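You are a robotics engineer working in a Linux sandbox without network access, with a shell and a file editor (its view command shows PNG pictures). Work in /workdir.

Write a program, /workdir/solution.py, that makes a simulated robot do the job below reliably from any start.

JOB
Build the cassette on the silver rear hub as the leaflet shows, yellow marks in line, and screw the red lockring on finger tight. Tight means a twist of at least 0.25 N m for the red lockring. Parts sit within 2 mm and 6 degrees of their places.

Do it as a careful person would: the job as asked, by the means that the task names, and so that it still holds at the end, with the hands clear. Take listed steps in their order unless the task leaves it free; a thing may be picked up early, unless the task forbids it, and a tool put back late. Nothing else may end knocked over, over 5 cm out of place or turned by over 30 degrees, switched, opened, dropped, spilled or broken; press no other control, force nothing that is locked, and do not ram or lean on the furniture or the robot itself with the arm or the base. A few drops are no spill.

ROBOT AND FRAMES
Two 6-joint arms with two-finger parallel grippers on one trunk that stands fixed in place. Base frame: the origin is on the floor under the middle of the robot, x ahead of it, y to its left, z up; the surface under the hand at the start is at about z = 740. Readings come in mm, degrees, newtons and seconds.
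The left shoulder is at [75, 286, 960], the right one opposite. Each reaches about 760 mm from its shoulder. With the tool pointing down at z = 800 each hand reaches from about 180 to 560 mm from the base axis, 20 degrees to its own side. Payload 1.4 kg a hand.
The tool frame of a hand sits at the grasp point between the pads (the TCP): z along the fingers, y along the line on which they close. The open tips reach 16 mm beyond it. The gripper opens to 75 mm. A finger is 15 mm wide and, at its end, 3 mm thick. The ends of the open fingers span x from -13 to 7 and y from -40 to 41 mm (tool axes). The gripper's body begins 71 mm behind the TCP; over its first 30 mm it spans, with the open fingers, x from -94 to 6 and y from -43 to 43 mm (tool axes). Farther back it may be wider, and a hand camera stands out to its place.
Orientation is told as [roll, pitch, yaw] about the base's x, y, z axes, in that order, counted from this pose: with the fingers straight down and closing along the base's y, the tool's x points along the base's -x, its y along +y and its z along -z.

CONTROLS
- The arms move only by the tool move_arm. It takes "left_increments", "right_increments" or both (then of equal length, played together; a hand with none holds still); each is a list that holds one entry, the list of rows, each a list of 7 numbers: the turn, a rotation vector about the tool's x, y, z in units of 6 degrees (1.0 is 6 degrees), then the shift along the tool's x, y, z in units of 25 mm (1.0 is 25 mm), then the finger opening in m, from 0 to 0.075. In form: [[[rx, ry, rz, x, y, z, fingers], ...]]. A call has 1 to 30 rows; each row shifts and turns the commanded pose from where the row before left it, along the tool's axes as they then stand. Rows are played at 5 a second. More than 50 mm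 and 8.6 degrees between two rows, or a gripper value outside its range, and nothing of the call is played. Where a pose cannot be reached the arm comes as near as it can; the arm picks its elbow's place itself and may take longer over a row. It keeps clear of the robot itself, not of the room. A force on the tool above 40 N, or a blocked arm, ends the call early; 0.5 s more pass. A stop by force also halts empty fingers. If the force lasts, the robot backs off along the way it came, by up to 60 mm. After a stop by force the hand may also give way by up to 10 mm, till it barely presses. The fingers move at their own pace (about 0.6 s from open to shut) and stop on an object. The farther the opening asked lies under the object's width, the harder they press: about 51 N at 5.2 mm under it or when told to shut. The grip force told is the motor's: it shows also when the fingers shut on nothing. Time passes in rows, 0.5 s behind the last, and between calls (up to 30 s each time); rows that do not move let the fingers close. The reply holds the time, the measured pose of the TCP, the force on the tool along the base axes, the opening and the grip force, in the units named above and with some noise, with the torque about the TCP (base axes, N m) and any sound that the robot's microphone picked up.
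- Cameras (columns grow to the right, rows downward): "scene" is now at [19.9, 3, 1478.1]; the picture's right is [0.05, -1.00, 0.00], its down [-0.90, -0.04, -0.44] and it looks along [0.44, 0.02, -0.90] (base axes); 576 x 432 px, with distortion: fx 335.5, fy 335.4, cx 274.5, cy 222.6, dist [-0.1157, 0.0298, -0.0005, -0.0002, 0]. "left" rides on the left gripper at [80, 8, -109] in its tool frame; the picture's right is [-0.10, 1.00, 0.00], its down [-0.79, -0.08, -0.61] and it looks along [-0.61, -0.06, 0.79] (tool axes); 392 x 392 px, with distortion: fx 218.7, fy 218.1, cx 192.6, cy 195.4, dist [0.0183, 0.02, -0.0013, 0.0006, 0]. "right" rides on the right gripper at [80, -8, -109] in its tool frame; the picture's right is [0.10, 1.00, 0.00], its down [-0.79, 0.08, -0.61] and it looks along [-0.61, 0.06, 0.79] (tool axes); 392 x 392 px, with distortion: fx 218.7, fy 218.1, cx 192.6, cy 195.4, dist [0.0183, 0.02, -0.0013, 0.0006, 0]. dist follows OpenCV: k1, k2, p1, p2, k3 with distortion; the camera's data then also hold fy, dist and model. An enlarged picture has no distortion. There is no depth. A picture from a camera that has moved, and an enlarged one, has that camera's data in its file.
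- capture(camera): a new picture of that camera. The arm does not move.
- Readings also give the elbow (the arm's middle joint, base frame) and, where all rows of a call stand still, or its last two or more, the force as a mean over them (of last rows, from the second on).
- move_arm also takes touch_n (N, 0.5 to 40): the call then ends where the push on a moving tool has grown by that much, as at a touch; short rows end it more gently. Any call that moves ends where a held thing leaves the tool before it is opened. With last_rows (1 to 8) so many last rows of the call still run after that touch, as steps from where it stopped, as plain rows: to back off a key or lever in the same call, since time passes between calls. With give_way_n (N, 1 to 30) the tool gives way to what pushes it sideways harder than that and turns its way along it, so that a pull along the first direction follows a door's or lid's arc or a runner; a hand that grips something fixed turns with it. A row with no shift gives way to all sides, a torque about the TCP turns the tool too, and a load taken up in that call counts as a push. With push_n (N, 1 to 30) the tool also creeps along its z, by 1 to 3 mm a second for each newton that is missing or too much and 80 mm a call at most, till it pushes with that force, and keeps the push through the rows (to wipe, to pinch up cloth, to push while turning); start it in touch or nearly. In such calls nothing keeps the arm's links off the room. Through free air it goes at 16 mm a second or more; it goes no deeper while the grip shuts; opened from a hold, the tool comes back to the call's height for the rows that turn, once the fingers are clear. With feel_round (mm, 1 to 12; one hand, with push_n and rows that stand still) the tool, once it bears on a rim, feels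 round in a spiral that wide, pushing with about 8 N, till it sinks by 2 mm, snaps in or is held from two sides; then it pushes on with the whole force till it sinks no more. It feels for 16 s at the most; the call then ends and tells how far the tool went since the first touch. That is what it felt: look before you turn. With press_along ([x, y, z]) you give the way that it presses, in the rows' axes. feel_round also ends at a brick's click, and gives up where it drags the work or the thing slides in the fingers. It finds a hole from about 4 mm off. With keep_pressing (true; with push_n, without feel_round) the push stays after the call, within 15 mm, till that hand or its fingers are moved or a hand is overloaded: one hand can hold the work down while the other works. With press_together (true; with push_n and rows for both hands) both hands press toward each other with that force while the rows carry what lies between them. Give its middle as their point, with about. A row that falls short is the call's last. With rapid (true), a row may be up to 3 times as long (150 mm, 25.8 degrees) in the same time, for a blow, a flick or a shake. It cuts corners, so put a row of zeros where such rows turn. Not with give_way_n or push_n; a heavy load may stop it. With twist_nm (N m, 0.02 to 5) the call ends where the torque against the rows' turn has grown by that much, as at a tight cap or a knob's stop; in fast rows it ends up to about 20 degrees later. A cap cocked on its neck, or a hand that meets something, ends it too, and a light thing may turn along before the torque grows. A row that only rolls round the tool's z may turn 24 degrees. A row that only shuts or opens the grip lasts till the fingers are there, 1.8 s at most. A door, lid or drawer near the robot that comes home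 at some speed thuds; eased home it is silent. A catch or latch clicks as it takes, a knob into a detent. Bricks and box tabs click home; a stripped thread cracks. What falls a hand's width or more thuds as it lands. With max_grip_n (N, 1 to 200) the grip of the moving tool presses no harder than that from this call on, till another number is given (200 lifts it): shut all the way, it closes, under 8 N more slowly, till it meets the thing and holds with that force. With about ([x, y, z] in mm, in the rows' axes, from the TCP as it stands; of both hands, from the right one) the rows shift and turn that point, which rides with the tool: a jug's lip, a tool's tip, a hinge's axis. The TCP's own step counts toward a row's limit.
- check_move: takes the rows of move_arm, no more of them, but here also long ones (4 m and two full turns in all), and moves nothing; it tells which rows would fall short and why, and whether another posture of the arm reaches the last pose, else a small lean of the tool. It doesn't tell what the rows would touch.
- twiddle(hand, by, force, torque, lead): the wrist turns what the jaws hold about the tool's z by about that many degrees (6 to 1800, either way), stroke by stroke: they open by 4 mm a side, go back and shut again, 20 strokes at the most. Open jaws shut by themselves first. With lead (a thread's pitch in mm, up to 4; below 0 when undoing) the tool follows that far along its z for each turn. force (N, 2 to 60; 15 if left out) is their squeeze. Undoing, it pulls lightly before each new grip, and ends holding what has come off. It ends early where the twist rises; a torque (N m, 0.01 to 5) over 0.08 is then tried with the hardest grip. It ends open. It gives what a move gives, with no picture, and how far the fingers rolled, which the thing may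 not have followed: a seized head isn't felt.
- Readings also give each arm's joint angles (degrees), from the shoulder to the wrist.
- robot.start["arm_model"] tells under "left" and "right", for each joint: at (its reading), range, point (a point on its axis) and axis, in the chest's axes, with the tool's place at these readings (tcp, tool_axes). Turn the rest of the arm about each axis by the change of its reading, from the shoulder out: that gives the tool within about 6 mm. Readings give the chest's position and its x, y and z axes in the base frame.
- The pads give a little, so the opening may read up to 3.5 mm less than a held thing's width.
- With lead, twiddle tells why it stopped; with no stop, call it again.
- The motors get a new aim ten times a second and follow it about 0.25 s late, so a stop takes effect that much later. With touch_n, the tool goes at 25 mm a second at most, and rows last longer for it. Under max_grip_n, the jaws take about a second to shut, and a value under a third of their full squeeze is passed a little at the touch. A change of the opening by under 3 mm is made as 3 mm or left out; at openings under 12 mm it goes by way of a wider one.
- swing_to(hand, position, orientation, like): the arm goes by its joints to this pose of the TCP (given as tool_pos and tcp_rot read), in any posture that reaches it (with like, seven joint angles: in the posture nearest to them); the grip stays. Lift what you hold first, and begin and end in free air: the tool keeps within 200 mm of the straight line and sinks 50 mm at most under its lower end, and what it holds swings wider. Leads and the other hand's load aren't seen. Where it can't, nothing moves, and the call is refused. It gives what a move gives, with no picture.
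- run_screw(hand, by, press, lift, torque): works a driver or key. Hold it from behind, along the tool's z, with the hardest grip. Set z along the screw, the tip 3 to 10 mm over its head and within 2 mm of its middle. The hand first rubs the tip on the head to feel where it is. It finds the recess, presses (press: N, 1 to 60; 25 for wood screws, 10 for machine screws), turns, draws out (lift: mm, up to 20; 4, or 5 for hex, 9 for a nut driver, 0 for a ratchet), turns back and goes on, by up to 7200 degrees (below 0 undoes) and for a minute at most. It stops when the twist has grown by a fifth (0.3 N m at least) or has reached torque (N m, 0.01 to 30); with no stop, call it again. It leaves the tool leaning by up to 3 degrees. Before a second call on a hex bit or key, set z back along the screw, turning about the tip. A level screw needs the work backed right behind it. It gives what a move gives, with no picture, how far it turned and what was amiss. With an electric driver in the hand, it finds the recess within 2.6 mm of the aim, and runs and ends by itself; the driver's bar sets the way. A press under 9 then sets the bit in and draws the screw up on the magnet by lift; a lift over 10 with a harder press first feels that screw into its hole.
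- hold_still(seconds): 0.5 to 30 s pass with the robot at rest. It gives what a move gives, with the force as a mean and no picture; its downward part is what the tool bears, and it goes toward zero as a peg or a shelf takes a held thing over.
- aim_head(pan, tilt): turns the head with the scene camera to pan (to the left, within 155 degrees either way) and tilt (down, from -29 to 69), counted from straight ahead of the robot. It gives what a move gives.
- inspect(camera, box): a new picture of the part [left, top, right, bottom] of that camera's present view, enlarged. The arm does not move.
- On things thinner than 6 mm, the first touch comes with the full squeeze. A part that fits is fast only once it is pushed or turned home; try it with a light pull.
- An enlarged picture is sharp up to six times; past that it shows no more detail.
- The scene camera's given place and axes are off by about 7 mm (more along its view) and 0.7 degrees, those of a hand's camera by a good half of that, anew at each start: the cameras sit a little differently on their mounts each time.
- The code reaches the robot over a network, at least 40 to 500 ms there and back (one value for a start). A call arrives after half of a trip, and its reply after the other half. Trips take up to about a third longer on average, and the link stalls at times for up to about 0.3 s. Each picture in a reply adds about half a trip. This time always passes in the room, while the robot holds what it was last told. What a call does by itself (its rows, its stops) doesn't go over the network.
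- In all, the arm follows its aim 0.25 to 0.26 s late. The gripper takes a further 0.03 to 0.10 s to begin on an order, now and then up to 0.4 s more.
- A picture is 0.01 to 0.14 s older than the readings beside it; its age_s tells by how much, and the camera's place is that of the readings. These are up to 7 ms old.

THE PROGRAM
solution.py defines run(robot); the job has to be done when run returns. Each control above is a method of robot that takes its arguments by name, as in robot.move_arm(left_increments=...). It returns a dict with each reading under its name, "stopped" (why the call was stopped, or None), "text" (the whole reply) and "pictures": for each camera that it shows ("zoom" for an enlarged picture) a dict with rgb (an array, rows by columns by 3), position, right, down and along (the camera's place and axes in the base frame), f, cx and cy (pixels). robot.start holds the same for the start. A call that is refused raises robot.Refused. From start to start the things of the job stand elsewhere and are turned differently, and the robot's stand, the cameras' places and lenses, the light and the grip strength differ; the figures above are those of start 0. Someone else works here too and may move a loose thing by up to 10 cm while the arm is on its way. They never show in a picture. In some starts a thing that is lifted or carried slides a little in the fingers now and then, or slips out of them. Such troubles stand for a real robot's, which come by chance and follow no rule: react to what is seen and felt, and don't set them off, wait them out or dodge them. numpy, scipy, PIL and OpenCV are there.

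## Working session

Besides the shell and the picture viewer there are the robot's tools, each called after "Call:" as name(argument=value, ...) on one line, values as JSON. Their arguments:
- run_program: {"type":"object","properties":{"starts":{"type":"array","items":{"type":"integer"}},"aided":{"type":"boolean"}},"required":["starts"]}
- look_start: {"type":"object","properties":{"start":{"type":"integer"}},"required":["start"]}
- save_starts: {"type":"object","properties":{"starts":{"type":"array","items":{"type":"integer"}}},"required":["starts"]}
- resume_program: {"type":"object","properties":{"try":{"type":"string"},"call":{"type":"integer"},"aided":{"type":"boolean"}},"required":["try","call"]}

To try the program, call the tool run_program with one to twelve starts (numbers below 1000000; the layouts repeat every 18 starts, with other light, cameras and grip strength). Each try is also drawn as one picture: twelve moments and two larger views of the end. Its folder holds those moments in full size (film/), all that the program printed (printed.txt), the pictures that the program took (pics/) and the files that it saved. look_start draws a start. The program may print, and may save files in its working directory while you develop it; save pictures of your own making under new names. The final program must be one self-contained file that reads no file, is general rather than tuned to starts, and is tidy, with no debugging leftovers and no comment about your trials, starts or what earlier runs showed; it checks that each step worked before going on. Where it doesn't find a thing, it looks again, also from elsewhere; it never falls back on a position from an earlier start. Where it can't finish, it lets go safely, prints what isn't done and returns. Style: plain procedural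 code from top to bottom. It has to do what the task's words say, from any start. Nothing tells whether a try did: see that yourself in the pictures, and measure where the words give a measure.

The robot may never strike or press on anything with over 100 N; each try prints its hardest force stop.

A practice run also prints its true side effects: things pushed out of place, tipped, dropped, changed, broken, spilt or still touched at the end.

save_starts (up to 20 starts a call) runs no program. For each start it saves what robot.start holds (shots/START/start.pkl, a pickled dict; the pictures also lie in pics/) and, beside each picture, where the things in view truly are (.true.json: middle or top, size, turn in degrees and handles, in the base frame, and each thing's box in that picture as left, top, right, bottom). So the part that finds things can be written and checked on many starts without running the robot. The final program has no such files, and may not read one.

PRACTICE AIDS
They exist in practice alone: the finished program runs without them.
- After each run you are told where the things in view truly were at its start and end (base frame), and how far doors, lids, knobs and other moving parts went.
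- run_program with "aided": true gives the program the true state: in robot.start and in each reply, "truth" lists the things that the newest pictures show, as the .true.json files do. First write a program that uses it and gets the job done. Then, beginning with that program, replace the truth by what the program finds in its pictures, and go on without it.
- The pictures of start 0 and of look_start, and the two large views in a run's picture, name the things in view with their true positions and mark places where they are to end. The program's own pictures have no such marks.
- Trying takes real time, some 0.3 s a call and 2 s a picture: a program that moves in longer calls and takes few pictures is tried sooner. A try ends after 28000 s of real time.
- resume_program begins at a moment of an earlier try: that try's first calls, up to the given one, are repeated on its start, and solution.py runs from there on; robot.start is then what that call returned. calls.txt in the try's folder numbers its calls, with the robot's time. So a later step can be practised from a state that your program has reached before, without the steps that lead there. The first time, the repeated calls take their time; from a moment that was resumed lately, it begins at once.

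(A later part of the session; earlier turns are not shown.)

```bash
cd /workdir && cat dev/src/10_geom* dev/src/20_vision* dev/src/30_shapes*
```

```text
from functools import cache
from itertools import product
from types import SimpleNamespace

import cv2
import numpy as np
from scipy.signal import fftconvolve
from scipy.spatial.transform import Rotation

# ---------------------------------------------------------------- geometry
# Lengths are in mm and angles in degrees. A pose is a pair (position, axes).

UP = np.array([0.0, 0.0, 1.0])
HAND_DOWN = np.diag([-1.0, 1.0, -1.0])
SIDE = {"left": 1, "right": -1}
OTHER = {"left": "right", "right": "left"}


class Trouble(Exception):
    """A step that could not be completed."""


def turn(vector):
    return Rotation.from_rotvec(np.asarray(vector, float), degrees=True).as_matrix()


def turn_vector(axes):
    return Rotation.from_matrix(axes).as_rotvec(degrees=True)


def about(axis, angle):
    c, s = np.cos(np.radians(angle)), np.sin(np.radians(angle))
    i, j = {"x": (1, 2), "y": (2, 0), "z": (0, 1)}[axis]
    axes = np.eye(3)
    axes[i, i], axes[i, j], axes[j, i], axes[j, j] = c, -s, s, c
    return axes


def norm(vector):
    return float(np.linalg.norm(vector))


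def unit(vector):
    return vector / np.linalg.norm(vector, axis=-1, keepdims=True)


def wrap(angle):
    return (angle + 180) % 360 - 180


def bearing(vector):
    return float(np.degrees(np.arctan2(vector[1], vector[0])))


def polar(radius, angle, z=0.0):
    angle = np.radians(angle)
    return np.stack(np.broadcast_arrays(radius * np.cos(angle), radius * np.sin(angle), z), -1).astype(float)


def compose(a, b):
    return a[0] + a[1] @ b[0], a[1] @ b[1]


def inverse(a):
    return -a[1].T @ a[0], a[1].T


def relative(a, b):
    """Pose b in the frame of pose a."""
    return compose(inverse(a), b)


def difference(a, b):
    """The shift and the turn that lead from pose b to pose a."""
    return np.r_[a[0] - b[0], turn_vector(a[1] @ b[1].T)]


def shifted(pose, shift):
    return pose[0] + shift, pose[1]


def turned(pose, rotation, centre):
    return centre + rotation @ (pose[0] - centre), rotation @ pose[1]


def between(a, b, share):
    return a[0] + (b[0] - a[0]) * share, turn(turn_vector(b[1] @ a[1].T) * share) @ a[1]


def levelling(axes):
    """The least rotation that stands the z of these axes upright."""
    axis = np.cross(axes[:, 2], UP)
    return turn(axis / max(norm(axis), 1e-9) * tilt_of(axes))


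def tilt_of(axes):
    return float(np.degrees(np.arccos(np.clip(axes[2, 2], -1, 1))))


def heading(axes):
    return bearing((levelling(axes) @ axes)[:, 0])


# ---------------------------------------------------------------- fitting outlines to pictures
# A view is a picture with its camera's pose (columns: right, down, along).
# An outline is a function of the eye's place in a thing's own frame. It gives rows of
# edge point (3), edge direction (3), weight (1) for the edges that can be seen from there.


def camera_pose(picture):
    axes = np.column_stack([picture["right"], picture["down"], picture["along"]])
    return np.array(picture["position"], float), Rotation.from_matrix(axes).as_matrix()


def make_view(picture, pose):
    return {"pose": pose, "f": np.array([picture["f"], picture.get("fy", picture["f"])]),
            "centre": np.array([picture["cx"], picture["cy"]]), "dist": picture.get("dist"),
            "image": np.asarray(picture["rgb"], np.float32), "hidden": None}


def project(view, points):
    local = (points - view["pose"][0]) @ view["pose"][1]
    flat = local[..., :2] / np.maximum(local[..., 2:], 1.0)
    if view["dist"] is not None:
        r2 = np.minimum((flat ** 2).sum(-1, keepdims=True), 2.0)
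        flat = flat * (1 + view["dist"][0] * r2 + view["dist"][1] * r2 ** 2)
    return flat * view["f"] + view["centre"]


def in_picture(view, pixels, margin):
    size = np.array(view["image"].shape[1::-1]) - 1
    return ((pixels >= margin) & (pixels <= size - margin)).all(-1)


def sample(image, pixels):
    pixels = pixels.astype(np.float32)
    return cv2.remap(image, pixels[..., 0], pixels[..., 1], cv2.INTER_LINEAR, borderMode=cv2.BORDER_REPLICATE)


def colours(view, pose, points):
    """The colours seen at points that are given in the frame of pose."""
    pixels = project(view, points @ pose[1].T + pose[0])
    return sample(view["image"], pixels.reshape(-1, pixels.shape[-2], 2)).reshape(*points.shape[:-1], 3)


def projected_edges(view, outline, pose):
    """World points, pixels, image normals and weights of the outline's edges within the picture."""
    edges = outline((view["pose"][0] - pose[0]) @ pose[1])
    points = edges[:, :3] @ pose[1].T + pose[0]
    pixels = project(view, points)
    along = project(view, points + 0.01 * edges[:, 3:6] @ pose[1].T) - pixels
    normals = unit(along[:, ::-1] * [1, -1] + 1e-12)
    keep = in_picture(view, pixels, 3) & (edges[:, 6] > 0)
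    if view["hidden"]:
        keep &= ~view["hidden"](points)
    return points[keep], pixels[keep], normals[keep], edges[keep, 6]


def nearest_edges(view, pixels, normals, reach):
    """Distance along each normal to the clearest edge nearby, and how sure that edge is (0 to 1)."""
    steps = np.arange(-reach - 2.5, reach + 2.6, 0.5)
    line = pixels[:, None] + steps[:, None] * normals[:, None]
    side = normals[:, None, ::-1] * [1, -1]
    profile = sum(sample(view["image"], line + k * side) for k in (-1, 0, 1)) / 3
    kernel = np.arange(-4, 5) * np.exp(-0.5 * (np.arange(-4, 5) / 1.6) ** 2)
    slope = cv2.filter2D(profile, -1, (kernel / (kernel @ np.arange(-2, 2.1, 0.5)))[None])
    slope = np.linalg.norm(slope, axis=2) / np.sqrt(1.0 + profile.mean(2) / 40)
    left, middle, right = slope[:, 3:-5], slope[:, 4:-4], slope[:, 5:-3]
    peaks = np.where((middle >= left) & (middle > right), middle, 0)
    best = (np.sqrt(peaks) * np.exp(-0.5 * (steps[4:-4] / reach) ** 2)).argmax(1)
    rows = np.arange(len(best))
    a, b, c = left[rows, best], middle[rows, best], right[rows, best]
    offset = steps[4:-4][best] + 0.25 * np.clip((a - c) / np.minimum(a - 2 * b + c, -1e-6), -2, 2)
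    return offset, np.clip((peaks[rows, best] - 1.2) / 3.0, 0, 1)


def refine(views, outline, pose, slack, reaches=(6, 4, 2.5, 1.5), anchor=None):
    """Fit a pose to the edges in the views. Slack is how far it may lie from anchor, along
    and about the anchor's axes. Gives the pose and the share of the outline that was matched."""
    anchor = anchor or pose
    frame = np.kron(np.eye(2), anchor[1].T)
    stiffness = frame.T @ np.diag(1.0 / np.asarray(slack, float) ** 2) @ frame
    share = 0.0
    for reach in reaches:
        blocks = []
        for view in views:
            points, pixels, normals, weights = projected_edges(view, outline, pose)
            if len(points) < 8:
                continue
            offsets, sure = nearest_edges(view, pixels, normals, reach)
            pull = np.column_stack([((project(view, points + step) - pixels) * normals).sum(1) * 100
                                    for step in np.eye(3) * 0.01])
            blocks.append(np.column_stack([pull, np.radians(np.cross(points - pose[0], pull)), offsets, sure, weights]))
        if not blocks:
            return pose, 0.0
        blocks = np.vstack(blocks)
        slopes, offsets, sure, weights = blocks[:, :6], blocks[:, 6], blocks[:, 7], blocks[:, 8]
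        away = difference(pose, anchor)
        step = np.zeros(6)
        for spread in np.geomspace(reach, max(reach / 5, 0.35), 6):
            trust = sure * weights / (1 + ((offsets - slopes @ step) / spread) ** 2) ** 1.5
            weighted = slopes.T * trust / (1 + spread) ** 2
            step = np.linalg.solve(weighted @ slopes + stiffness, weighted @ offsets - stiffness @ away)
        pose = pose[0] + step[:3], turn(step[3:]) @ pose[1]
        share = float((weights * sure * (np.abs(offsets - slopes @ step) < 0.8)).sum() / weights.sum())
    return pose, share


def edge_maps(view):
    """Half-size maps of edge strength for twelve edge directions."""
    if "edge maps" not in view:
        image = cv2.GaussianBlur(view["image"], (0, 0), 1.0)
        scale = 8 * np.sqrt(1.0 + image.mean(2, keepdims=True) / 40)
        dx, dy = cv2.Sobel(image, -1, 1, 0) / scale, cv2.Sobel(image, -1, 0, 1) / scale
        xx, xy, yy = (dx * dx).sum(2), (dx * dy).sum(2), (dy * dy).sum(2)
        total = xx + yy + 1e-6
        maps = []
        for c, s, _ in polar(1, np.arange(0, 180, 15)):
            part = (c * c * xx + 2 * c * s * xy + s * s * yy) / total
            strength = (part ** 4 * total / (total + 6.0)).astype(np.float32)
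            maps.append(cv2.GaussianBlur(strength, (0, 0), 1.2)[::2, ::2])
        view["edge maps"] = np.array(maps)
    return view["edge maps"]


def direction_bins(normals):
    return np.round(np.arctan2(normals[:, 1], normals[:, 0]) / np.radians(15)).astype(int) % 12


def search(view, outline, guesses, span, keep=4):
    """Slide each guessed pose across the line of sight by up to span; give the best few."""
    eye = view["pose"][0]
    depth = (guesses[0][0] - eye) @ view["pose"][1][:, 2]
    reach = int(span * view["f"][0] / depth / 2) + 1
    maps = np.pad(edge_maps(view), ((0, 0), (reach, reach), (reach, reach)))
    found = []
    for pose in guesses:
        _, pixels, normals, weights = projected_edges(view, outline, pose)
        if len(pixels) < 8:
            continue
        picks = np.linspace(0, len(pixels) - 1, min(len(pixels), 200)).astype(int)
        bins, cells = direction_bins(normals), np.round(pixels / 2).astype(int)
        score = sum(weights[i] * maps[bins[i], cells[i, 1]:cells[i, 1] + 2 * reach + 1,
                                      cells[i, 0]:cells[i, 0] + 2 * reach + 1] for i in picks)
        row, column = np.unravel_index(score.argmax(), score.shape)
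        sight = (pose[0] - eye) @ view["pose"][1]
        moved = sight + np.r_[2 * (np.array([column, row]) - reach) * sight[2] / view["f"], 0]
        swing = turn(view["pose"][1] @ np.degrees(np.cross(unit(sight), unit(moved))))
        found.append((score.max() / weights[picks].sum(), (eye + view["pose"][1] @ moved, swing @ pose[1])))
    return [pose for _, pose in sorted(found, key=lambda item: -item[0])[:keep]]


def triangulate(views, outline, pose, eye, span):
    """Slide the pose along the line of sight from eye to where all the views agree best."""
    shifts = np.arange(-span, span + 0.1, 0.3)[:, None] * unit(pose[0] - eye)
    score = np.zeros(len(shifts))
    for view in views:
        points, _, normals, weights = projected_edges(view, outline, pose)
        maps = edge_maps(view)
        cells = np.round(project(view, points + shifts[:, None]) / 2).astype(int).clip(0, np.array(maps.shape[:0:-1]) - 1)
        score += maps[direction_bins(normals), cells[..., 1], cells[..., 0]] @ weights
    return shifted(pose, shifts[score.argmax()])


def guesses_round(view, pose, depth, tilt, spin):
    """Poses spread along the line of sight, tipped toward the eye, and spun about their z."""
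    sight = unit(pose[0] - view["pose"][0])
    across = unit(np.cross(sight, pose[1][:, 2]))

    def spread(span, step):
        count = int(np.ceil(span / step - 0.5))
        return np.arange(-count, count + 1) * step

    distance = norm(pose[0] - view["pose"][0])
    return [(pose[0] + d * sight, turn(t * across) @ turn(r * sight) @ pose[1] @ about("z", s))
            for d in spread(depth, 0.03 * distance) for t in spread(tilt, 2.5)
            for r in spread(tilt, 4.0) for s in spread(spin, 3.5)]


def locate(views, outline, pose, slack, span, depth=0.0, tilt=0.0, spin=0.0):
    """Search for the outline near pose in each view, then fit it to all of them."""
    starts = [pose]
    for view in views:
        found = search(view, outline, guesses_round(view, pose, depth, tilt, spin), span)
        starts += [triangulate(views, outline, start, view["pose"][0], 1.5 * span) if views[1:] else start for start in found]
    fits = [refine(views, outline, start, slack, (6, 4, 4, 2.5, 1.5), pose) for start in starts]
    return max(fits, key=lambda fit: fit[1])


# ---------------------------------------------------------------- the shapes of the things
# A part's frame lies in the middle of its top face, with z up and x toward its yellow mark.
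# The hub's frame lies in the middle of the freehub's top rim, with x toward its yellow stripe.

SPROCKETS = (28, 24, 21, 19, 17, 15, 13, 11)
LIGHTENING_HOLES = {28: (38.25, 3.8), 24: (34.25, 3.9), 21: (31.2, 3.25), 19: (29.18, 2.1)}
LEAFLET_ORDER = [28] + [kind for teeth in SPROCKETS[1:-1] for kind in ("spacer", teeth)] + [11, "lockring"]
FREEHUB_LENGTH = 33.35
AXLE_HEIGHT = 8.2
RIBS = [(22.5, 7.3)] + [(middle, 9.8) for middle in range(60, 301, 40)] + [(337.5, 7.3)]


def name_of(kind):
    return f"{kind}-tooth sprocket" if kind in SPROCKETS else kind


def pitch_radius(teeth):
    return 6.35 / np.sin(np.pi / teeth)


def radius_of(kind):
    return {"spacer": 21.5, "lockring": 20.0}.get(kind) or pitch_radius(kind) + 2


def height_of(kind):
    return {"spacer": 2.85, "lockring": 10.0, 11: 4.8}.get(kind, 1.8)


def rim_height_of(kind):
    return {"spacer": 3.0, "lockring": 4.5}.get(kind, 1.8)


def stack_top(stack):
    """The height in the hub's frame that these parts reach on it."""
    return sum(height_of(kind) for kind in stack) - FREEHUB_LENGTH


def stack_levels(stack):
    return [(kind, stack_top(stack[:count + 1])) for count, kind in enumerate(stack)]


def segment(a, b, count, weight=1.0):
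    a, b = np.asarray(a, float), np.asarray(b, float)
    points = a + (b - a) * (np.arange(count)[:, None] + 0.5) / count
    return np.column_stack([points, np.tile(unit(b - a), (count, 1)), np.full(count, weight)])


def arc(radius, z, count, weight=1.0, middle=0.0, half=180.0, centre=(0, 0, 0)):
    angles = middle + half * ((np.arange(count) + 0.5) * 2 / count - 1)
    return np.column_stack([polar(radius, angles, z) + centre, polar(1, angles + 90), np.full(count, weight)])


def behind_cylinder(points, eye, radius, top, bottom):
    """Which points are hidden from the eye by an upright cylinder round the z axis."""
    sight = eye - points
    rise = np.where(np.abs(sight[:, 2]) < 1e-6, 1e-6, sight[:, 2])
    ends = np.sort([(bottom - points[:, 2]) / rise, (top - points[:, 2]) / rise], axis=0).clip(0, 1)
    closest = -(points[:, :2] * sight[:, :2]).sum(1) / ((sight[:, :2] ** 2).sum(1) + 1e-9)
    nearest = points[:, :2] + sight[:, :2] * closest.clip(ends[0], ends[1])[:, None]
    return (ends[1] - ends[0] > 1e-3) & (np.linalg.norm(nearest, axis=1) < radius)


def without(edges, hidden):
    return np.column_stack([edges[:, :6], edges[:, 6] * ~hidden])


@cache
def sprocket_outline(teeth):
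    pitch, backward = 360 / teeth, [1, 1, 1, -1, -1, -1, 1]
    angles = 90 + pitch * (0.5 + np.arange(teeth)[:, None] + [-0.305, -0.075, 0.075, 0.305, 0.5])
    corners = polar(pitch_radius(teeth) - 2.8 / teeth + np.array([-2.43, 3.02, 3.02, -2.43, -3.63]), angles)
    if teeth == 11:
        corners[:, [0, 3]] += 0.25 * (corners[:, [1, 2]] - corners[:, [0, 3]])
    rim = [segment(tooth[a], tooth[a + 1], count) for tooth in corners for a, count in ((0, 3), (1, 1), (2, 3))]
    if teeth > 11:
        rim += [segment(tooth[3], tooth[4], 1) for tooth in corners]
        rim += [segment(tooth[4], after[0], 1) for tooth, after in zip(corners, np.roll(corners, -1, 0))]
    count = sum(len(rows) for rows in rim)
    if teeth in LIGHTENING_HOLES:
        circle, radius = LIGHTENING_HOLES[teeth]
        rim += [arc(radius, 0, 8, centre=polar(circle, angle)) * backward for angle in range(15, 360, 30)]
    bore = [arc(16.2, 0, 2, 1.0, angle, 7) for angle in range(0, 360, 40)]
    bore += [arc(17.66, 0, 2, 1.0, angle, 7) for angle, _ in RIBS]
    rim = np.vstack(rim + [np.vstack(bore) * backward])
    outward = np.cross(rim[:, 3:6], UP)

    def outline(eye):
        facing = ((eye - rim[:, :3]) * outward).sum(1) > 0
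        under = rim[:count][facing[:count]] - [0, 0, 1.8, 0, 0, 0, 0.4]
        return np.vstack([np.column_stack([rim[:, :6], np.where(facing, 0.5, 1.0)]), under])

    return outline


def ring_outline(outer, inner, thickness, depth):
    def outline(eye):
        near = bearing(eye)
        side = 1.0 if norm(eye[:2]) > 0.45 * eye[2] else 0.0
        return np.vstack([arc(outer, 0, 36, 1.0, near + 180, 90), arc(outer, 0, 36, 0.5, near, 90),
                          arc(outer, -thickness, 30, side, near, 75), arc(inner, 0, 30, 1.0, near, 90),
                          arc(inner, 0, 30, 0.5, near + 180, 90), arc(inner, -depth, 16, 0.5 * side, near + 180, 45)])

    return outline


def part_outline(kind):
    if kind == "spacer":
        return ring_outline(21.45, 17.6, 2.1, 2.2)
    if kind == "lockring":
        return ring_outline(19.68, 11.58, 4.4, 5.2)
    return sprocket_outline(kind)


def on_hub_outline(kind, height):
    """A part's outline without what the hub hides when the part's top face is at this height on it."""
    part = part_outline(kind)

    def outline(eye):
        edges = part(eye)
        hidden = behind_cylinder(edges[:, :3], eye, 18.2, -height, -height - FREEHUB_LENGTH)
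        return without(edges, hidden | behind_cylinder(edges[:, :3], eye, 5.5, AXLE_HEIGHT - height, -height - 20))

    return outline


def hub_outline(stack):
    """The hub with these parts on it."""
    top = np.vstack([arc(4.06, 8.18, 20), arc(7.52, 2.26, 24), arc(14.58, 0, 40, 0.7), arc(15.47, 0, 40)]
                    + [arc(17.3, -0.9, 3, 1.0, middle, 0.8 * half) for middle, half in RIBS])
    stripe = np.vstack([segment(polar(15.47, a, 0), polar(15.47, a, -15.15), 6) for a in (-13.2, 13.2)]
                       + [arc(15.47, -15.15, 5, 1.0, 0, 11)])
    flange = np.vstack([arc(29, -38, 60), arc(20.47, -33.6, 40)]
                       + [arc(1.1, -38, 5, 0.7, centre=polar(24.93, a)) for a in np.arange(16) * 22.5])
    sprockets = [(kind, level) for kind, level in stack_levels(stack) if kind in SPROCKETS]
    solids = [(4.9, 7.5, 0), (15.3, -0.2, -FREEHUB_LENGTH), (20.0, -33.8, -38)]
    solids += [(radius_of(kind) - 4, level - 0.4, level - 1.4) for kind, level in sprockets]
    solids += [(21.0, level - 0.2, level - 2.6) for kind, level in stack_levels(stack)[-2:] if kind == "spacer"]
    solids += [(20.0, level + 1, level - 10) for kind, level in stack_levels(stack) if kind == "lockring"]

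    def outline(eye):
        edges = [top, arc(4.85, 7.44, 10, 0.5, bearing(eye) + 180, 70)] + [stripe] * (abs(bearing(eye)) < 40)
        edges = [] if "lockring" in stack else edges
        lower = [] if stack else [flange]
        for kind, level in sprockets:
            rows = sprocket_outline(kind)(eye - level * UP) + [0, 0, level, 0, 0, 0, 0]
            near = rows[:, :2] @ unit(eye[:2]) > -5
            rows[:, 6] *= np.where(near, 0.7, 0.3)
            lower.append(rows if kind == sprockets[-1][0] else rows[near & (np.hypot(*rows[:, :2].T) > radius_of(kind) - 7)][::2])
        lower = np.vstack(lower)
        edges = np.vstack(edges + [lower[~behind_cylinder(lower[:, :3], eye, 17.5, 0, -FREEHUB_LENGTH)]])
        for solid in solids:
            edges = edges[~behind_cylinder(edges[:, :3], eye, *solid)]
        return edges

    return outline


def hidden_by_hand(tool, width, eye):
    """A test for the points that the fingers or the gripper's body hide from the eye."""
    eye = (eye - tool[0]) @ tool[1]

    def hidden(points):
        points = (points - tool[0]) @ tool[1]

        def crossing(axis, level):
            share = (level - points[:, axis]) / (eye[axis] - points[:, axis] + 1e-9)
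            return (points + (eye - points) * np.where((share > -0.01) & (share < 1), share, 1e6)[:, None]).T

        x, y, _ = crossing(2, -62)
        found = (x > -94) & (x < 10) & (np.abs(y) < 46)
        for side, (beyond, tip) in product((1, -1), ((0, 17), (3, 17), (8, -12), (15, -28))):
            x, _, z = crossing(1, side * (width / 2 + beyond))
            found |= (z < tip) & (z > -65) & (x < 8) & (x > 0.9 * (z - 16) - 6)
        return found

    return hidden


def hidden_by_part(kind, pose, eye):
    """A test for the points that a part hides from the eye."""
    eye = (eye - pose[0]) @ pose[1]

    def hidden(points):
        points = (points - pose[0]) @ pose[1]
        found = np.zeros(len(points), bool)
        for level in (0.5, -height_of(kind)):
            share = (level - points[:, 2]) / (eye[2] - points[:, 2])
            radius = np.linalg.norm((points + (eye - points) * share[:, None])[:, :2], axis=1)
            found |= (share > 0) & (radius < radius_of(kind) + 1) & (radius > (11 if kind == "lockring" else 16))
        return found

    return hidden


def finger_outline(eye):
    """The edges of the open fingers that the hand's own camera sees, in the tool's frame."""
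    edges = []
    for side in (1, -1):
        ends = [((7, 40.33, 14.5), (7, 45.04, -12), 12, 1), ((7, 45.04, -12), (7, 52.3, -28), 12, 1),
                ((4.5, 37.5, 15.7), (-3.4, 37.5, 15.7), 6, 1), ((-4.4, 37.5, 15.7), (-23, 37.5, -6), 14, 1),
                ((7, 38.9, 15.6), (7, 39.3, 15.6), 2, 3)]
        edges += [segment(np.multiply(a, (1, side, 1)), np.multiply(b, (1, side, 1)), count, weight)
                  for a, b, count, weight in ends]
    return np.vstack(edges)
```

```bash
cd /workdir && cat dev/src/40_arms* dev/src/50_looking*
```

```text
# ---------------------------------------------------------------- the arms' geometry

JOINT_RANGE = np.array([[-148, 173], [-88, 118], [2, 175], [-88, 88], [2, 178], [-118, 118]], float)
UPPER_ARM, FOREARM, FOREARM_CRANK, WRIST_LINK = 264.0, 252.24, 13.761, 74.0
WRIST_TO_TCP = np.array([166.3, 0.0, -44.0])
WRIST_TO_TOOL = about("y", 90)
FULL_OPENING = 75.0
BODY, ARM = slice(12, None), slice(42, None)
JOINT_FRICTION = np.array([0.35, -0.7, 0.4, 0.5, 0.45, 0.4])


def shoulder_of(side):
    return np.array([60.0, 300.0 * side, 960.0])


def arm_at(side, joints):
    """The tool's pose at these joint angles, and the places of the elbow and the two wrist joints."""
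    axes = about("z", -side * joints[0])
    shoulder = shoulder_of(side) + axes @ [20, 0, 0]
    axes = axes @ about("y", joints[1])
    elbow = shoulder + axes @ [0, 0, UPPER_ARM]
    axes = axes @ about("y", joints[2] - 90)
    pitch_joint = elbow + axes @ [245, 0, 60]
    axes = axes @ about("y", joints[3])
    wrist = pitch_joint + axes @ [WRIST_LINK, 0, 0]
    axes = axes @ about("z", side * (joints[4] - 90)) @ about("x", -side * joints[5])
    return (wrist + axes @ WRIST_TO_TCP, axes @ WRIST_TO_TOOL), (elbow, pitch_joint, wrist)


def pose_at(side, joints):
    return arm_at(side, joints)[0]


def joints_for(side, pose):
    """The joint angles for a pose of the tool; beyond its reach, those of the stretched arm."""
    axes = pose[1] @ WRIST_TO_TOOL.T
    wrist = pose[0] - axes @ WRIST_TO_TCP - shoulder_of(side)
    axes = about("z", -bearing(wrist)) @ axes
    pitch = np.arctan2(-axes[2, 0], axes[0, 0])
    yaw = np.degrees(np.arcsin(np.clip(axes[1, 0], -1, 1)))
    roll = np.degrees(np.arctan2(-axes[1, 2], axes[1, 1]))
    out = norm(wrist[:2]) - 20 - WRIST_LINK * np.cos(pitch)
    rise = wrist[2] + WRIST_LINK * np.sin(pitch)
    bend = np.arccos(np.clip((out ** 2 + rise ** 2 - UPPER_ARM ** 2 - FOREARM ** 2) / (2 * UPPER_ARM * FOREARM), -1, 1))
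    lift = np.degrees(np.arctan2(out, rise) - np.arctan2(FOREARM * np.sin(bend), UPPER_ARM + FOREARM * np.cos(bend)))
    elbow = np.degrees(bend) + FOREARM_CRANK
    return np.array([-side * bearing(wrist), lift, elbow, wrap(np.degrees(pitch) - lift - elbow + 90),
                     90 + side * yaw, -side * roll])


def room_of(joints):
    """How far a posture is from the joints' limits, from the stretched arm and from a wrist over the shoulder."""
    lift, forearm, pitch = np.radians(np.cumsum(joints[1:4]) - [0, FOREARM_CRANK, 0])
    out = UPPER_ARM * np.sin(lift) + FOREARM * np.sin(forearm) + WRIST_LINK * np.sin(pitch)
    return min((joints - JOINT_RANGE[:, 0]).min(), (JOINT_RANGE[:, 1] - joints).min(), (joints[2] - 30) / 1.5, (out - 80) / 3)


def leaning(azimuth, lean):
    """Tool axes with the fingers leaning from straight down toward azimuth, closing level."""
    return about("z", azimuth) @ about("y", -lean) @ HAND_DOWN


@cache
def hand_balls(side, opening):
    """Balls (middle and radius, in the tool's frame) that stand for the fingers, the gripper and its camera."""
    balls = [(x, s * (opening / 2 + y), z, y) for s in (1, -1)
             for x, z, y in ((5, 14, 2), (-3, 14, 2), (3, -10, 4), (-22, -10, 4), (-2, -35, 9), (-40, -35, 9))]
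    balls += [(x, y, z, 3) for x in (-91, -68, -44, -20, 3) for y in (-40, 0, 40) for z in (-65, -98)]
    balls += [(-44, 0, z, 32) for z in (-120, -160)] + [(86, 9 * side, -118, 30), (35, 0, -115, 22)]
    return np.array(balls, float)


def arm_balls(hand, joints, opening):
    (place, axes), (elbow, pitch_joint, wrist) = arm_at(hand.side, joints + hand.offsets)
    balls = hand_balls(hand.side, opening)
    links = [elbow + (pitch_joint - elbow) * f for f in (0.25, 0.5, 0.75, 1.0)] + [wrist]
    return np.vstack([np.column_stack([balls[:, :3] @ axes.T + place, balls[:, 3]]),
                      np.column_stack([links, np.full(len(links), 42.0)])]) + [*hand.base, 0]


def gap_to_posts(balls, posts):
    """The least gap between balls and upright posts, given as rows of x, y, top and radius."""
    beside = np.linalg.norm(balls[:, None, :2] - posts[:, :2], axis=2) - posts[:, 3]
    above = balls[:, None, 2] - posts[:, 2]
    gap = np.where((beside > 0) & (above > 0), np.hypot(beside, above), np.maximum(beside, above))
    return float((gap - balls[:, 3:]).min())


def gap_between(balls, others):
    return float((np.linalg.norm(balls[:, None, :3] - others[:, :3], axis=2) - balls[:, 3:] - others[:, 3]).min())


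def gap_to_sight(balls, eye, target):
    """The least gap between balls and the line of sight from eye to target."""
    way = unit(target - eye)
    along = ((balls[:, :3] - eye) @ way).clip(0, norm(target - eye))
    return float((np.linalg.norm(balls[:, :3] - eye - along[:, None] * way, axis=1) - balls[:, 3]).min())


# ---------------------------------------------------------------- moving a hand
# True poses are those in the scene camera's frame. A hand keeps the pose it was last told (aim), the pose
# it reads, and how its true pose differs from that just now (shift, twist). From all its sightings it
# learns how far its joints are off their readings (offsets) and its shoulder off its place (base).

SIGHTING_NOISE = np.array([2, 2, 2, 0.6, 0.6, 0.6])
LIKELY_ERRORS = np.array([0.7, 0.8, 1.3, 2.5, 2.5, 2.5, 9, 9, 7])


def new_hand(name):
    return SimpleNamespace(name=name, side=SIDE[name], aim=None, read=None, opening=FULL_OPENING, width=FULL_OPENING,
                           shift=np.zeros(3), twist=np.eye(3), sightings={}, offsets=np.zeros(6), base=np.zeros(3),
                           mount=None, held=None)


def note_readings(bench, reply):
    for hand in bench.hands.values():
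        if hand.name + "_tool_pos" in reply:
            axes = Rotation.from_euler("xyz", reply[hand.name + "_tcp_rot"], degrees=True).as_matrix() @ HAND_DOWN
            hand.read = np.array(reply[hand.name + "_tool_pos"], float), axes
            hand.width = reply[hand.name + "_width"]
            hand.force = np.array(reply.get(hand.name + "_mean force", reply[hand.name + "_wrist_force"]), float)
            hand.torque = np.array(reply[hand.name + "_torque"], float)
    return reply


def true_pose(hand):
    return hand.read[0] + hand.shift, hand.twist @ hand.read[1]


def reading_for(hand, pose):
    return pose[0] - hand.shift, hand.twist.T @ pose[1]


def posture_for(hand, pose):
    """The joint readings at which the hand has this true pose."""
    return joints_for(hand.side, shifted(pose, -hand.base)) - hand.offsets


def pose_of(hand, joints):
    """The hand's true pose at these joint readings."""
    return shifted(pose_at(hand.side, joints + hand.offsets), hand.base)


def set_true_pose(hand, pose):
    hand.shift, hand.twist = pose[0] - hand.read[0], pose[1] @ hand.read[1].T


def learn_true_pose(hand, pose):
    set_true_pose(hand, pose)
    joints = joints_for(hand.side, hand.read)
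    slopes = [difference(pose_at(hand.side, joints + step), pose_at(hand.side, joints)) * 100 for step in np.eye(6) / 100]
    equations = np.column_stack([*slopes, np.eye(6, 3), difference(pose, hand.read)]) / SIGHTING_NOISE[:, None]
    hand.sightings[tuple(joints // 30)] = equations
    rows = np.vstack([*hand.sightings.values(), np.eye(9, 10) / LIKELY_ERRORS[:, None]])
    hand.offsets, hand.base = np.split(np.linalg.lstsq(rows[:, :9], rows[:, 9], rcond=None)[0], [6])


def line(start, end, step=25.0, swing=5.0):
    """Poses along the straight way from start to end, one for each row."""
    count = max(1, int(np.ceil(max(norm(end[0] - start[0]) / step, norm(turn_vector(end[1] @ start[1].T)) / swing))))
    return [between(start, end, share) for share in np.arange(1, count + 1) / count]


def play(bench, hand, aims, opening=None, rest=0, **limits):
    """Lead the hand through these aims, one in each row, with one opening or one for each of them.
    Tells whether the twist limit ended the move; any other early stop is trouble."""
    openings = np.broadcast_to(hand.opening if opening is None else opening, max(len(aims), 1))
    steps = [(aim, width) for start, end, width in zip([hand.aim] + aims, aims, openings)
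             for aim in line(start, end, 48, 8.4)]
    steps += [(aims[-1] if aims else hand.aim, openings[-1])] * rest
    for first in range(0, len(steps), 30):
        rows = []
        for aim, hand.opening in steps[first:first + 30]:
            shift, rotation = relative(hand.aim, aim)
            rows.append([float(v) for v in (*turn_vector(rotation) / 6, *shift / 25, hand.opening / 1000)])
            hand.aim = aim
        stopped = note_readings(bench, bench.robot.move_arm(**{hand.name + "_increments": [rows]}, **limits))["stopped"]
        if stopped:
            hand.aim = hand.read
            if "torque grew" in stopped:
                return True
            raise Trouble(f"the {hand.name} arm was {stopped}")
    return False


def glide(bench, hand, pose):
    """Move the hand straight to a true pose nearby."""
    play(bench, hand, line(hand.aim, reading_for(hand, pose), 10), rest=1)


def trembling(hand, aims, strengths):
    """The same aims with a tremble of the joints on them, about as large as friction lets them trail."""
    return [pose_at(hand.side, joints_for(hand.side, aim) + JOINT_FRICTION * strength * (-1) ** row)
            for row, (aim, strength) in enumerate(zip(aims, np.broadcast_to(strengths, len(aims))))]


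def settle(bench, hand, pose, trust=0.5):
    """Move to a true pose and shake the joints' friction out there. The reading then tells where the aim lies."""
    way = line(hand.aim, reading_for(hand, pose), 8, 3)
    aims = trembling(hand, way + way[-1:] * 13, np.r_[np.full(len(way) - 1, 1.8), np.linspace(1.8, 0.5, 14)])
    play(bench, hand, aims + way[-1:])
    note("settled", difference(hand.read, hand.aim))
    hand.aim = between(hand.aim, hand.read, trust)
# ---------------------------------------------------------------- looking

TABLE_HEIGHT = 740.0
WORK_AREA = (190, 690), (-560, 560)
SURE_SHARE = 0.42
CLEAR_MARK = 0.5


def new_bench(robot):
    bench = SimpleNamespace(robot=robot, hands={name: new_hand(name) for name in SIDE}, lenses={}, hub=None, stack=[],
                            parts=[], posts=[], floor=TABLE_HEIGHT + 12)
    note_readings(bench, robot.start)
    for camera, picture in robot.start["pictures"].items():
        bench.lenses[camera] = make_view(picture, camera_pose(picture))
    for hand in bench.hands.values():
        hand.aim = hand.read
        hand.mount = hand.given_mount = relative(hand.read, bench.lenses[hand.name]["pose"])
    return bench


def eye_of(bench, camera):
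    if camera == "scene":
        return bench.lenses["scene"]["pose"]
    return compose(true_pose(bench.hands[camera]), bench.hands[camera].mount)


def hidden_by_hands(bench, eye):
    left, right = (hidden_by_hand(true_pose(hand), hand.width, eye) for hand in bench.hands.values())
    return lambda points: left(points) | right(points)


def look(bench, camera, centre, radius):
    """An enlarged view of the ball round centre."""
    lens = {**bench.lenses[camera], "pose": eye_of(bench, camera)}
    size = np.array(lens["image"].shape[1::-1], float)
    across = np.vstack([lens["pose"][1].T[:2], -lens["pose"][1].T[:2]])
    pixels = project(lens, centre + radius * across)
    half = size * np.clip((np.ptp(pixels, axis=0) / size).max() / 2, 1 / 12, 0.49)
    middle = np.clip(pixels.mean(0), half, size - half)
    box = [float(v) for v in (*(middle - half), *(middle + half))]
    picture = bench.robot.inspect(camera=camera, box=box)["pictures"]["zoom"]
    if camera != "scene":
        hand = bench.hands[camera]
        hand.read = compose(camera_pose(picture), inverse(hand.given_mount))
    view = make_view(picture, eye_of(bench, camera))
    return {**view, "hidden": hidden_by_hands(bench, view["pose"][0])}


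def aim_head(bench, pan, tilt):
    note_readings(bench, bench.robot.aim_head(pan=pan, tilt=tilt))
    picture = bench.robot.capture(camera="scene")["pictures"]["scene"]
    bench.lenses["scene"] = make_view(picture, camera_pose(picture))


def calibrate_camera(bench, hand):
    """Find from the open fingers how the hand's camera really sits."""
    hand.mount = hand.given_mount
    views = []
    for y in (-38, 38):
        view = look(bench, hand.name, compose(true_pose(hand), (np.array([3.0, y, 4.0]), np.eye(3)))[0], 22)
        views.append({**view, "pose": hand.given_mount, "hidden": None})
    guesses = [(depth * unit(hand.given_mount[0]), np.eye(3)) for depth in range(-12, 13, 2)]
    fits = [locate(views, finger_outline, guess, [5, 5, 5, 0.4, 0.4, 0.4], 10) for guess in guesses]
    tool, share = max(fits, key=lambda fit: fit[1])
    note("cal", share, tool[0], turn_vector(tool[1]))
    if share > 0.5:
        hand.mount = relative(tool, hand.given_mount)


def leeway(span):
    """Slack, span, depth and tilt for locating a thing that may be this far from where a hand is thought to be."""
    return [span] * 3 + [1.2 + span / 6] * 3, span, span / 2, span / 4


def take_bearings(hand, seen, known):
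    """A thing of known pose was seen at another through this hand's camera: correct the hand's true pose."""
    learn_true_pose(hand, compose(known, relative(seen, true_pose(hand))))


def plan_view(bench, height):
    """The work area from straight above at this height, one pixel to the millimetre (rows along x)."""
    xs, ys = (np.arange(*span) for span in WORK_AREA)
    points = np.stack(np.broadcast_arrays(xs[:, None], ys, height), -1).astype(float)
    plan, nearest = np.zeros(points.shape, np.float32), np.full(points.shape[:2], np.inf)
    for x in np.linspace(*WORK_AREA[0], 5)[1::2]:
        for y in np.linspace(*WORK_AREA[1], 9)[1::2]:
            view = look(bench, "scene", np.array([x, y, height]), 135)
            pixels = project(view, points)
            distance = np.hypot(points[..., 0] - x, points[..., 1] - y)
            better = in_picture(view, pixels, 1) & (distance < nearest)
            plan[better], nearest[better] = sample(view["image"], pixels)[better], distance[better]
    return plan


def peaks_of(score, count, apart):
    """The highest places of a score over the plan view, as (x, y)."""
    score, found = score.copy(), []
    for _ in range(count):
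        row, column = np.unravel_index(score.argmax(), score.shape)
        found.append(np.array([row + WORK_AREA[0][0], column + WORK_AREA[1][0]], float))
        score[max(row - apart, 0):row + apart, max(column - apart, 0):column + apart] = -np.inf
    return found


def disc_grid(radius):
    x, y = np.mgrid[-radius:radius + 1, -radius:radius + 1]
    return np.hypot(x, y), np.arctan2(y, x)


def correlate(image, kernel):
    return fftconvolve(image, kernel[::-1, ::-1], "same")


def teeth_score(plan, teeth):
    """How well a circle of that many teeth is centred on each place of the plan view."""
    radius, angle = disc_grid(int(radius_of(teeth)) + 2)
    band = (np.abs(radius - pitch_radius(teeth) + 1) < 2.5) * 1.0
    band /= band.sum()
    channels = np.moveaxis(np.log(plan + 10), 2, 0)
    kernel = band * np.exp(1j * teeth * angle)
    wave = sum(np.abs(correlate(c, kernel - band * kernel.sum())) ** 2 for c in channels)
    spread = sum(correlate(c * c, band) - correlate(c, band) ** 2 for c in channels)
    return wave / (spread + 0.003)


def ring_score(image, inner, outer):
    """How well a bright ring with these radii is centred on each place of the image."""
    image = cv2.GaussianBlur(image, (0, 0), 0.8)
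    slope = cv2.Sobel(image, -1, 0, 1) + 1j * cv2.Sobel(image, -1, 1, 0)
    slope /= np.abs(slope) + 0.15
    radius, angle = disc_grid(int(outer) + 3)
    bands = [np.exp(-0.5 * (radius - r) ** 2) for r in (inner, outer)]
    rising, falling = (correlate(slope, band / band.sum() * np.exp(-1j * angle)).real for band in bands)
    return rising - falling


def redness(image):
    return np.log((image[..., 0] + 10) / (image[..., 1] + 10))


def mark_turn(views, teeth, pose):
    """By how much the sprocket's pose has to be turned to face its yellow mark, and how clear that mark is."""
    spot = polar(np.array([[18.7], [19.7]] if teeth == 11 else [[20.5], [23.0]]), np.array([-3, 0, 3])).reshape(-1, 3)
    turns = np.arange(teeth) * 360 / teeth
    clear = np.zeros(teeth)
    for view in views:
        red, green, blue = np.moveaxis(colours(view, pose, np.array([spot @ about("z", t).T for t in turns])), -1, 0)
        yellow = np.median((green - blue) / (red + green + blue + 30) * (green + 10) ** 0.5, axis=1)
        clear += yellow - np.median(yellow)
    return turns[clear.argmax()], clear.max()


def fit_part(views, kind, guess, slack, span, depth=0.0, tilt=0.0, any_turn=False):
    """Find a part near its guessed pose, a sprocket with the right tooth at its mark."""
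    outline, spin = part_outline(kind), 180 / kind * any_turn if kind in SPROCKETS else 0
    pose, share = locate(views, outline, guess, slack, span, depth, tilt, spin)
    if kind in SPROCKETS:
        angle, clear = mark_turn(views, kind, pose)
        note("mark", wrap(angle), clear)
        if angle and clear > CLEAR_MARK:
            pose, share = refine(views, outline, (pose[0], pose[1] @ about("z", angle)), slack, (2.5, 1.5, 1.5))
    return pose, share


def fit_lying_part(bench, kind, place, span, depth):
    """Fit a part that lies level near place in the scene camera; gives its pose and the share matched."""
    view = look(bench, "scene", place, radius_of(kind) + span + 8)
    pose, share = fit_part([view], kind, (place, np.eye(3)), [20, 20, depth, 1, 1, 30], span, depth, any_turn=True)
    return (pose[0], about("z", heading(pose[1]))), share


def find_parts(bench, kinds):
    """Look over the work area for these parts; gives those that were found."""
    height = TABLE_HEIGHT + 31
    plan = plan_view(bench, height)
    found = []
    for kind in [kind for kind in (*SPROCKETS, "lockring", "spacer") if kind in kinds]:
        if kind in SPROCKETS:
            score = teeth_score(plan, kind)
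        elif kind == "spacer":
            score = ring_score(-np.log(plan.mean(2) + 10), 16.8, 21.8)
        else:
            score = ring_score(redness(plan), 11.0, 20.5)
        sprockets = [part.pose[0][2] for part in found if part.kind in SPROCKETS]
        level, depth = (np.median(sprockets), 5) if len(sprockets) > 2 else (height, 15)
        wanted = kinds.count(kind)
        for spot in peaks_of(score, wanted + 8, 25):
            taken = [part.pose[0] for part in found] + ([bench.hub[0]] if bench.hub else [])
            if wanted and all(norm(place[:2] - spot) > 35 for place in taken):
                eye, place = eye_of(bench, "scene")[0], np.r_[spot, height]
                place = eye + (place - eye) * (level - eye[2]) / (height - eye[2])
                pose, share = fit_lying_part(bench, kind, place, 6, depth)
                if share > SURE_SHARE:
                    found.append(SimpleNamespace(kind=kind, pose=pose))
                    note("found", kind, pose[0], heading(pose[1]), share)
                    wanted -= 1
    return found, plan


def find_hub(bench, plan):
    """The hub's pose, sought over the reddest broad patches of the plan view (its stand), or None."""
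    outline = hub_outline(bench.stack)
    red = (redness(plan) > np.log((plan[..., 1] + 10) / (plan[..., 2] + 10)) + 0.25).astype(np.float32)
    for spot in peaks_of(cv2.blur(red, (121, 121)), 3, 80):
        place = np.r_[spot + [10, 0], TABLE_HEIGHT + 140]
        view = look(bench, "scene", place - 20 * UP, 75)
        pose, share = locate([view], outline, (place, about("z", 180)), [40, 40, 20, 1, 1, 20], 35, 15, 0, 30)
        if share > 0.55:
            return pose
    return None
```

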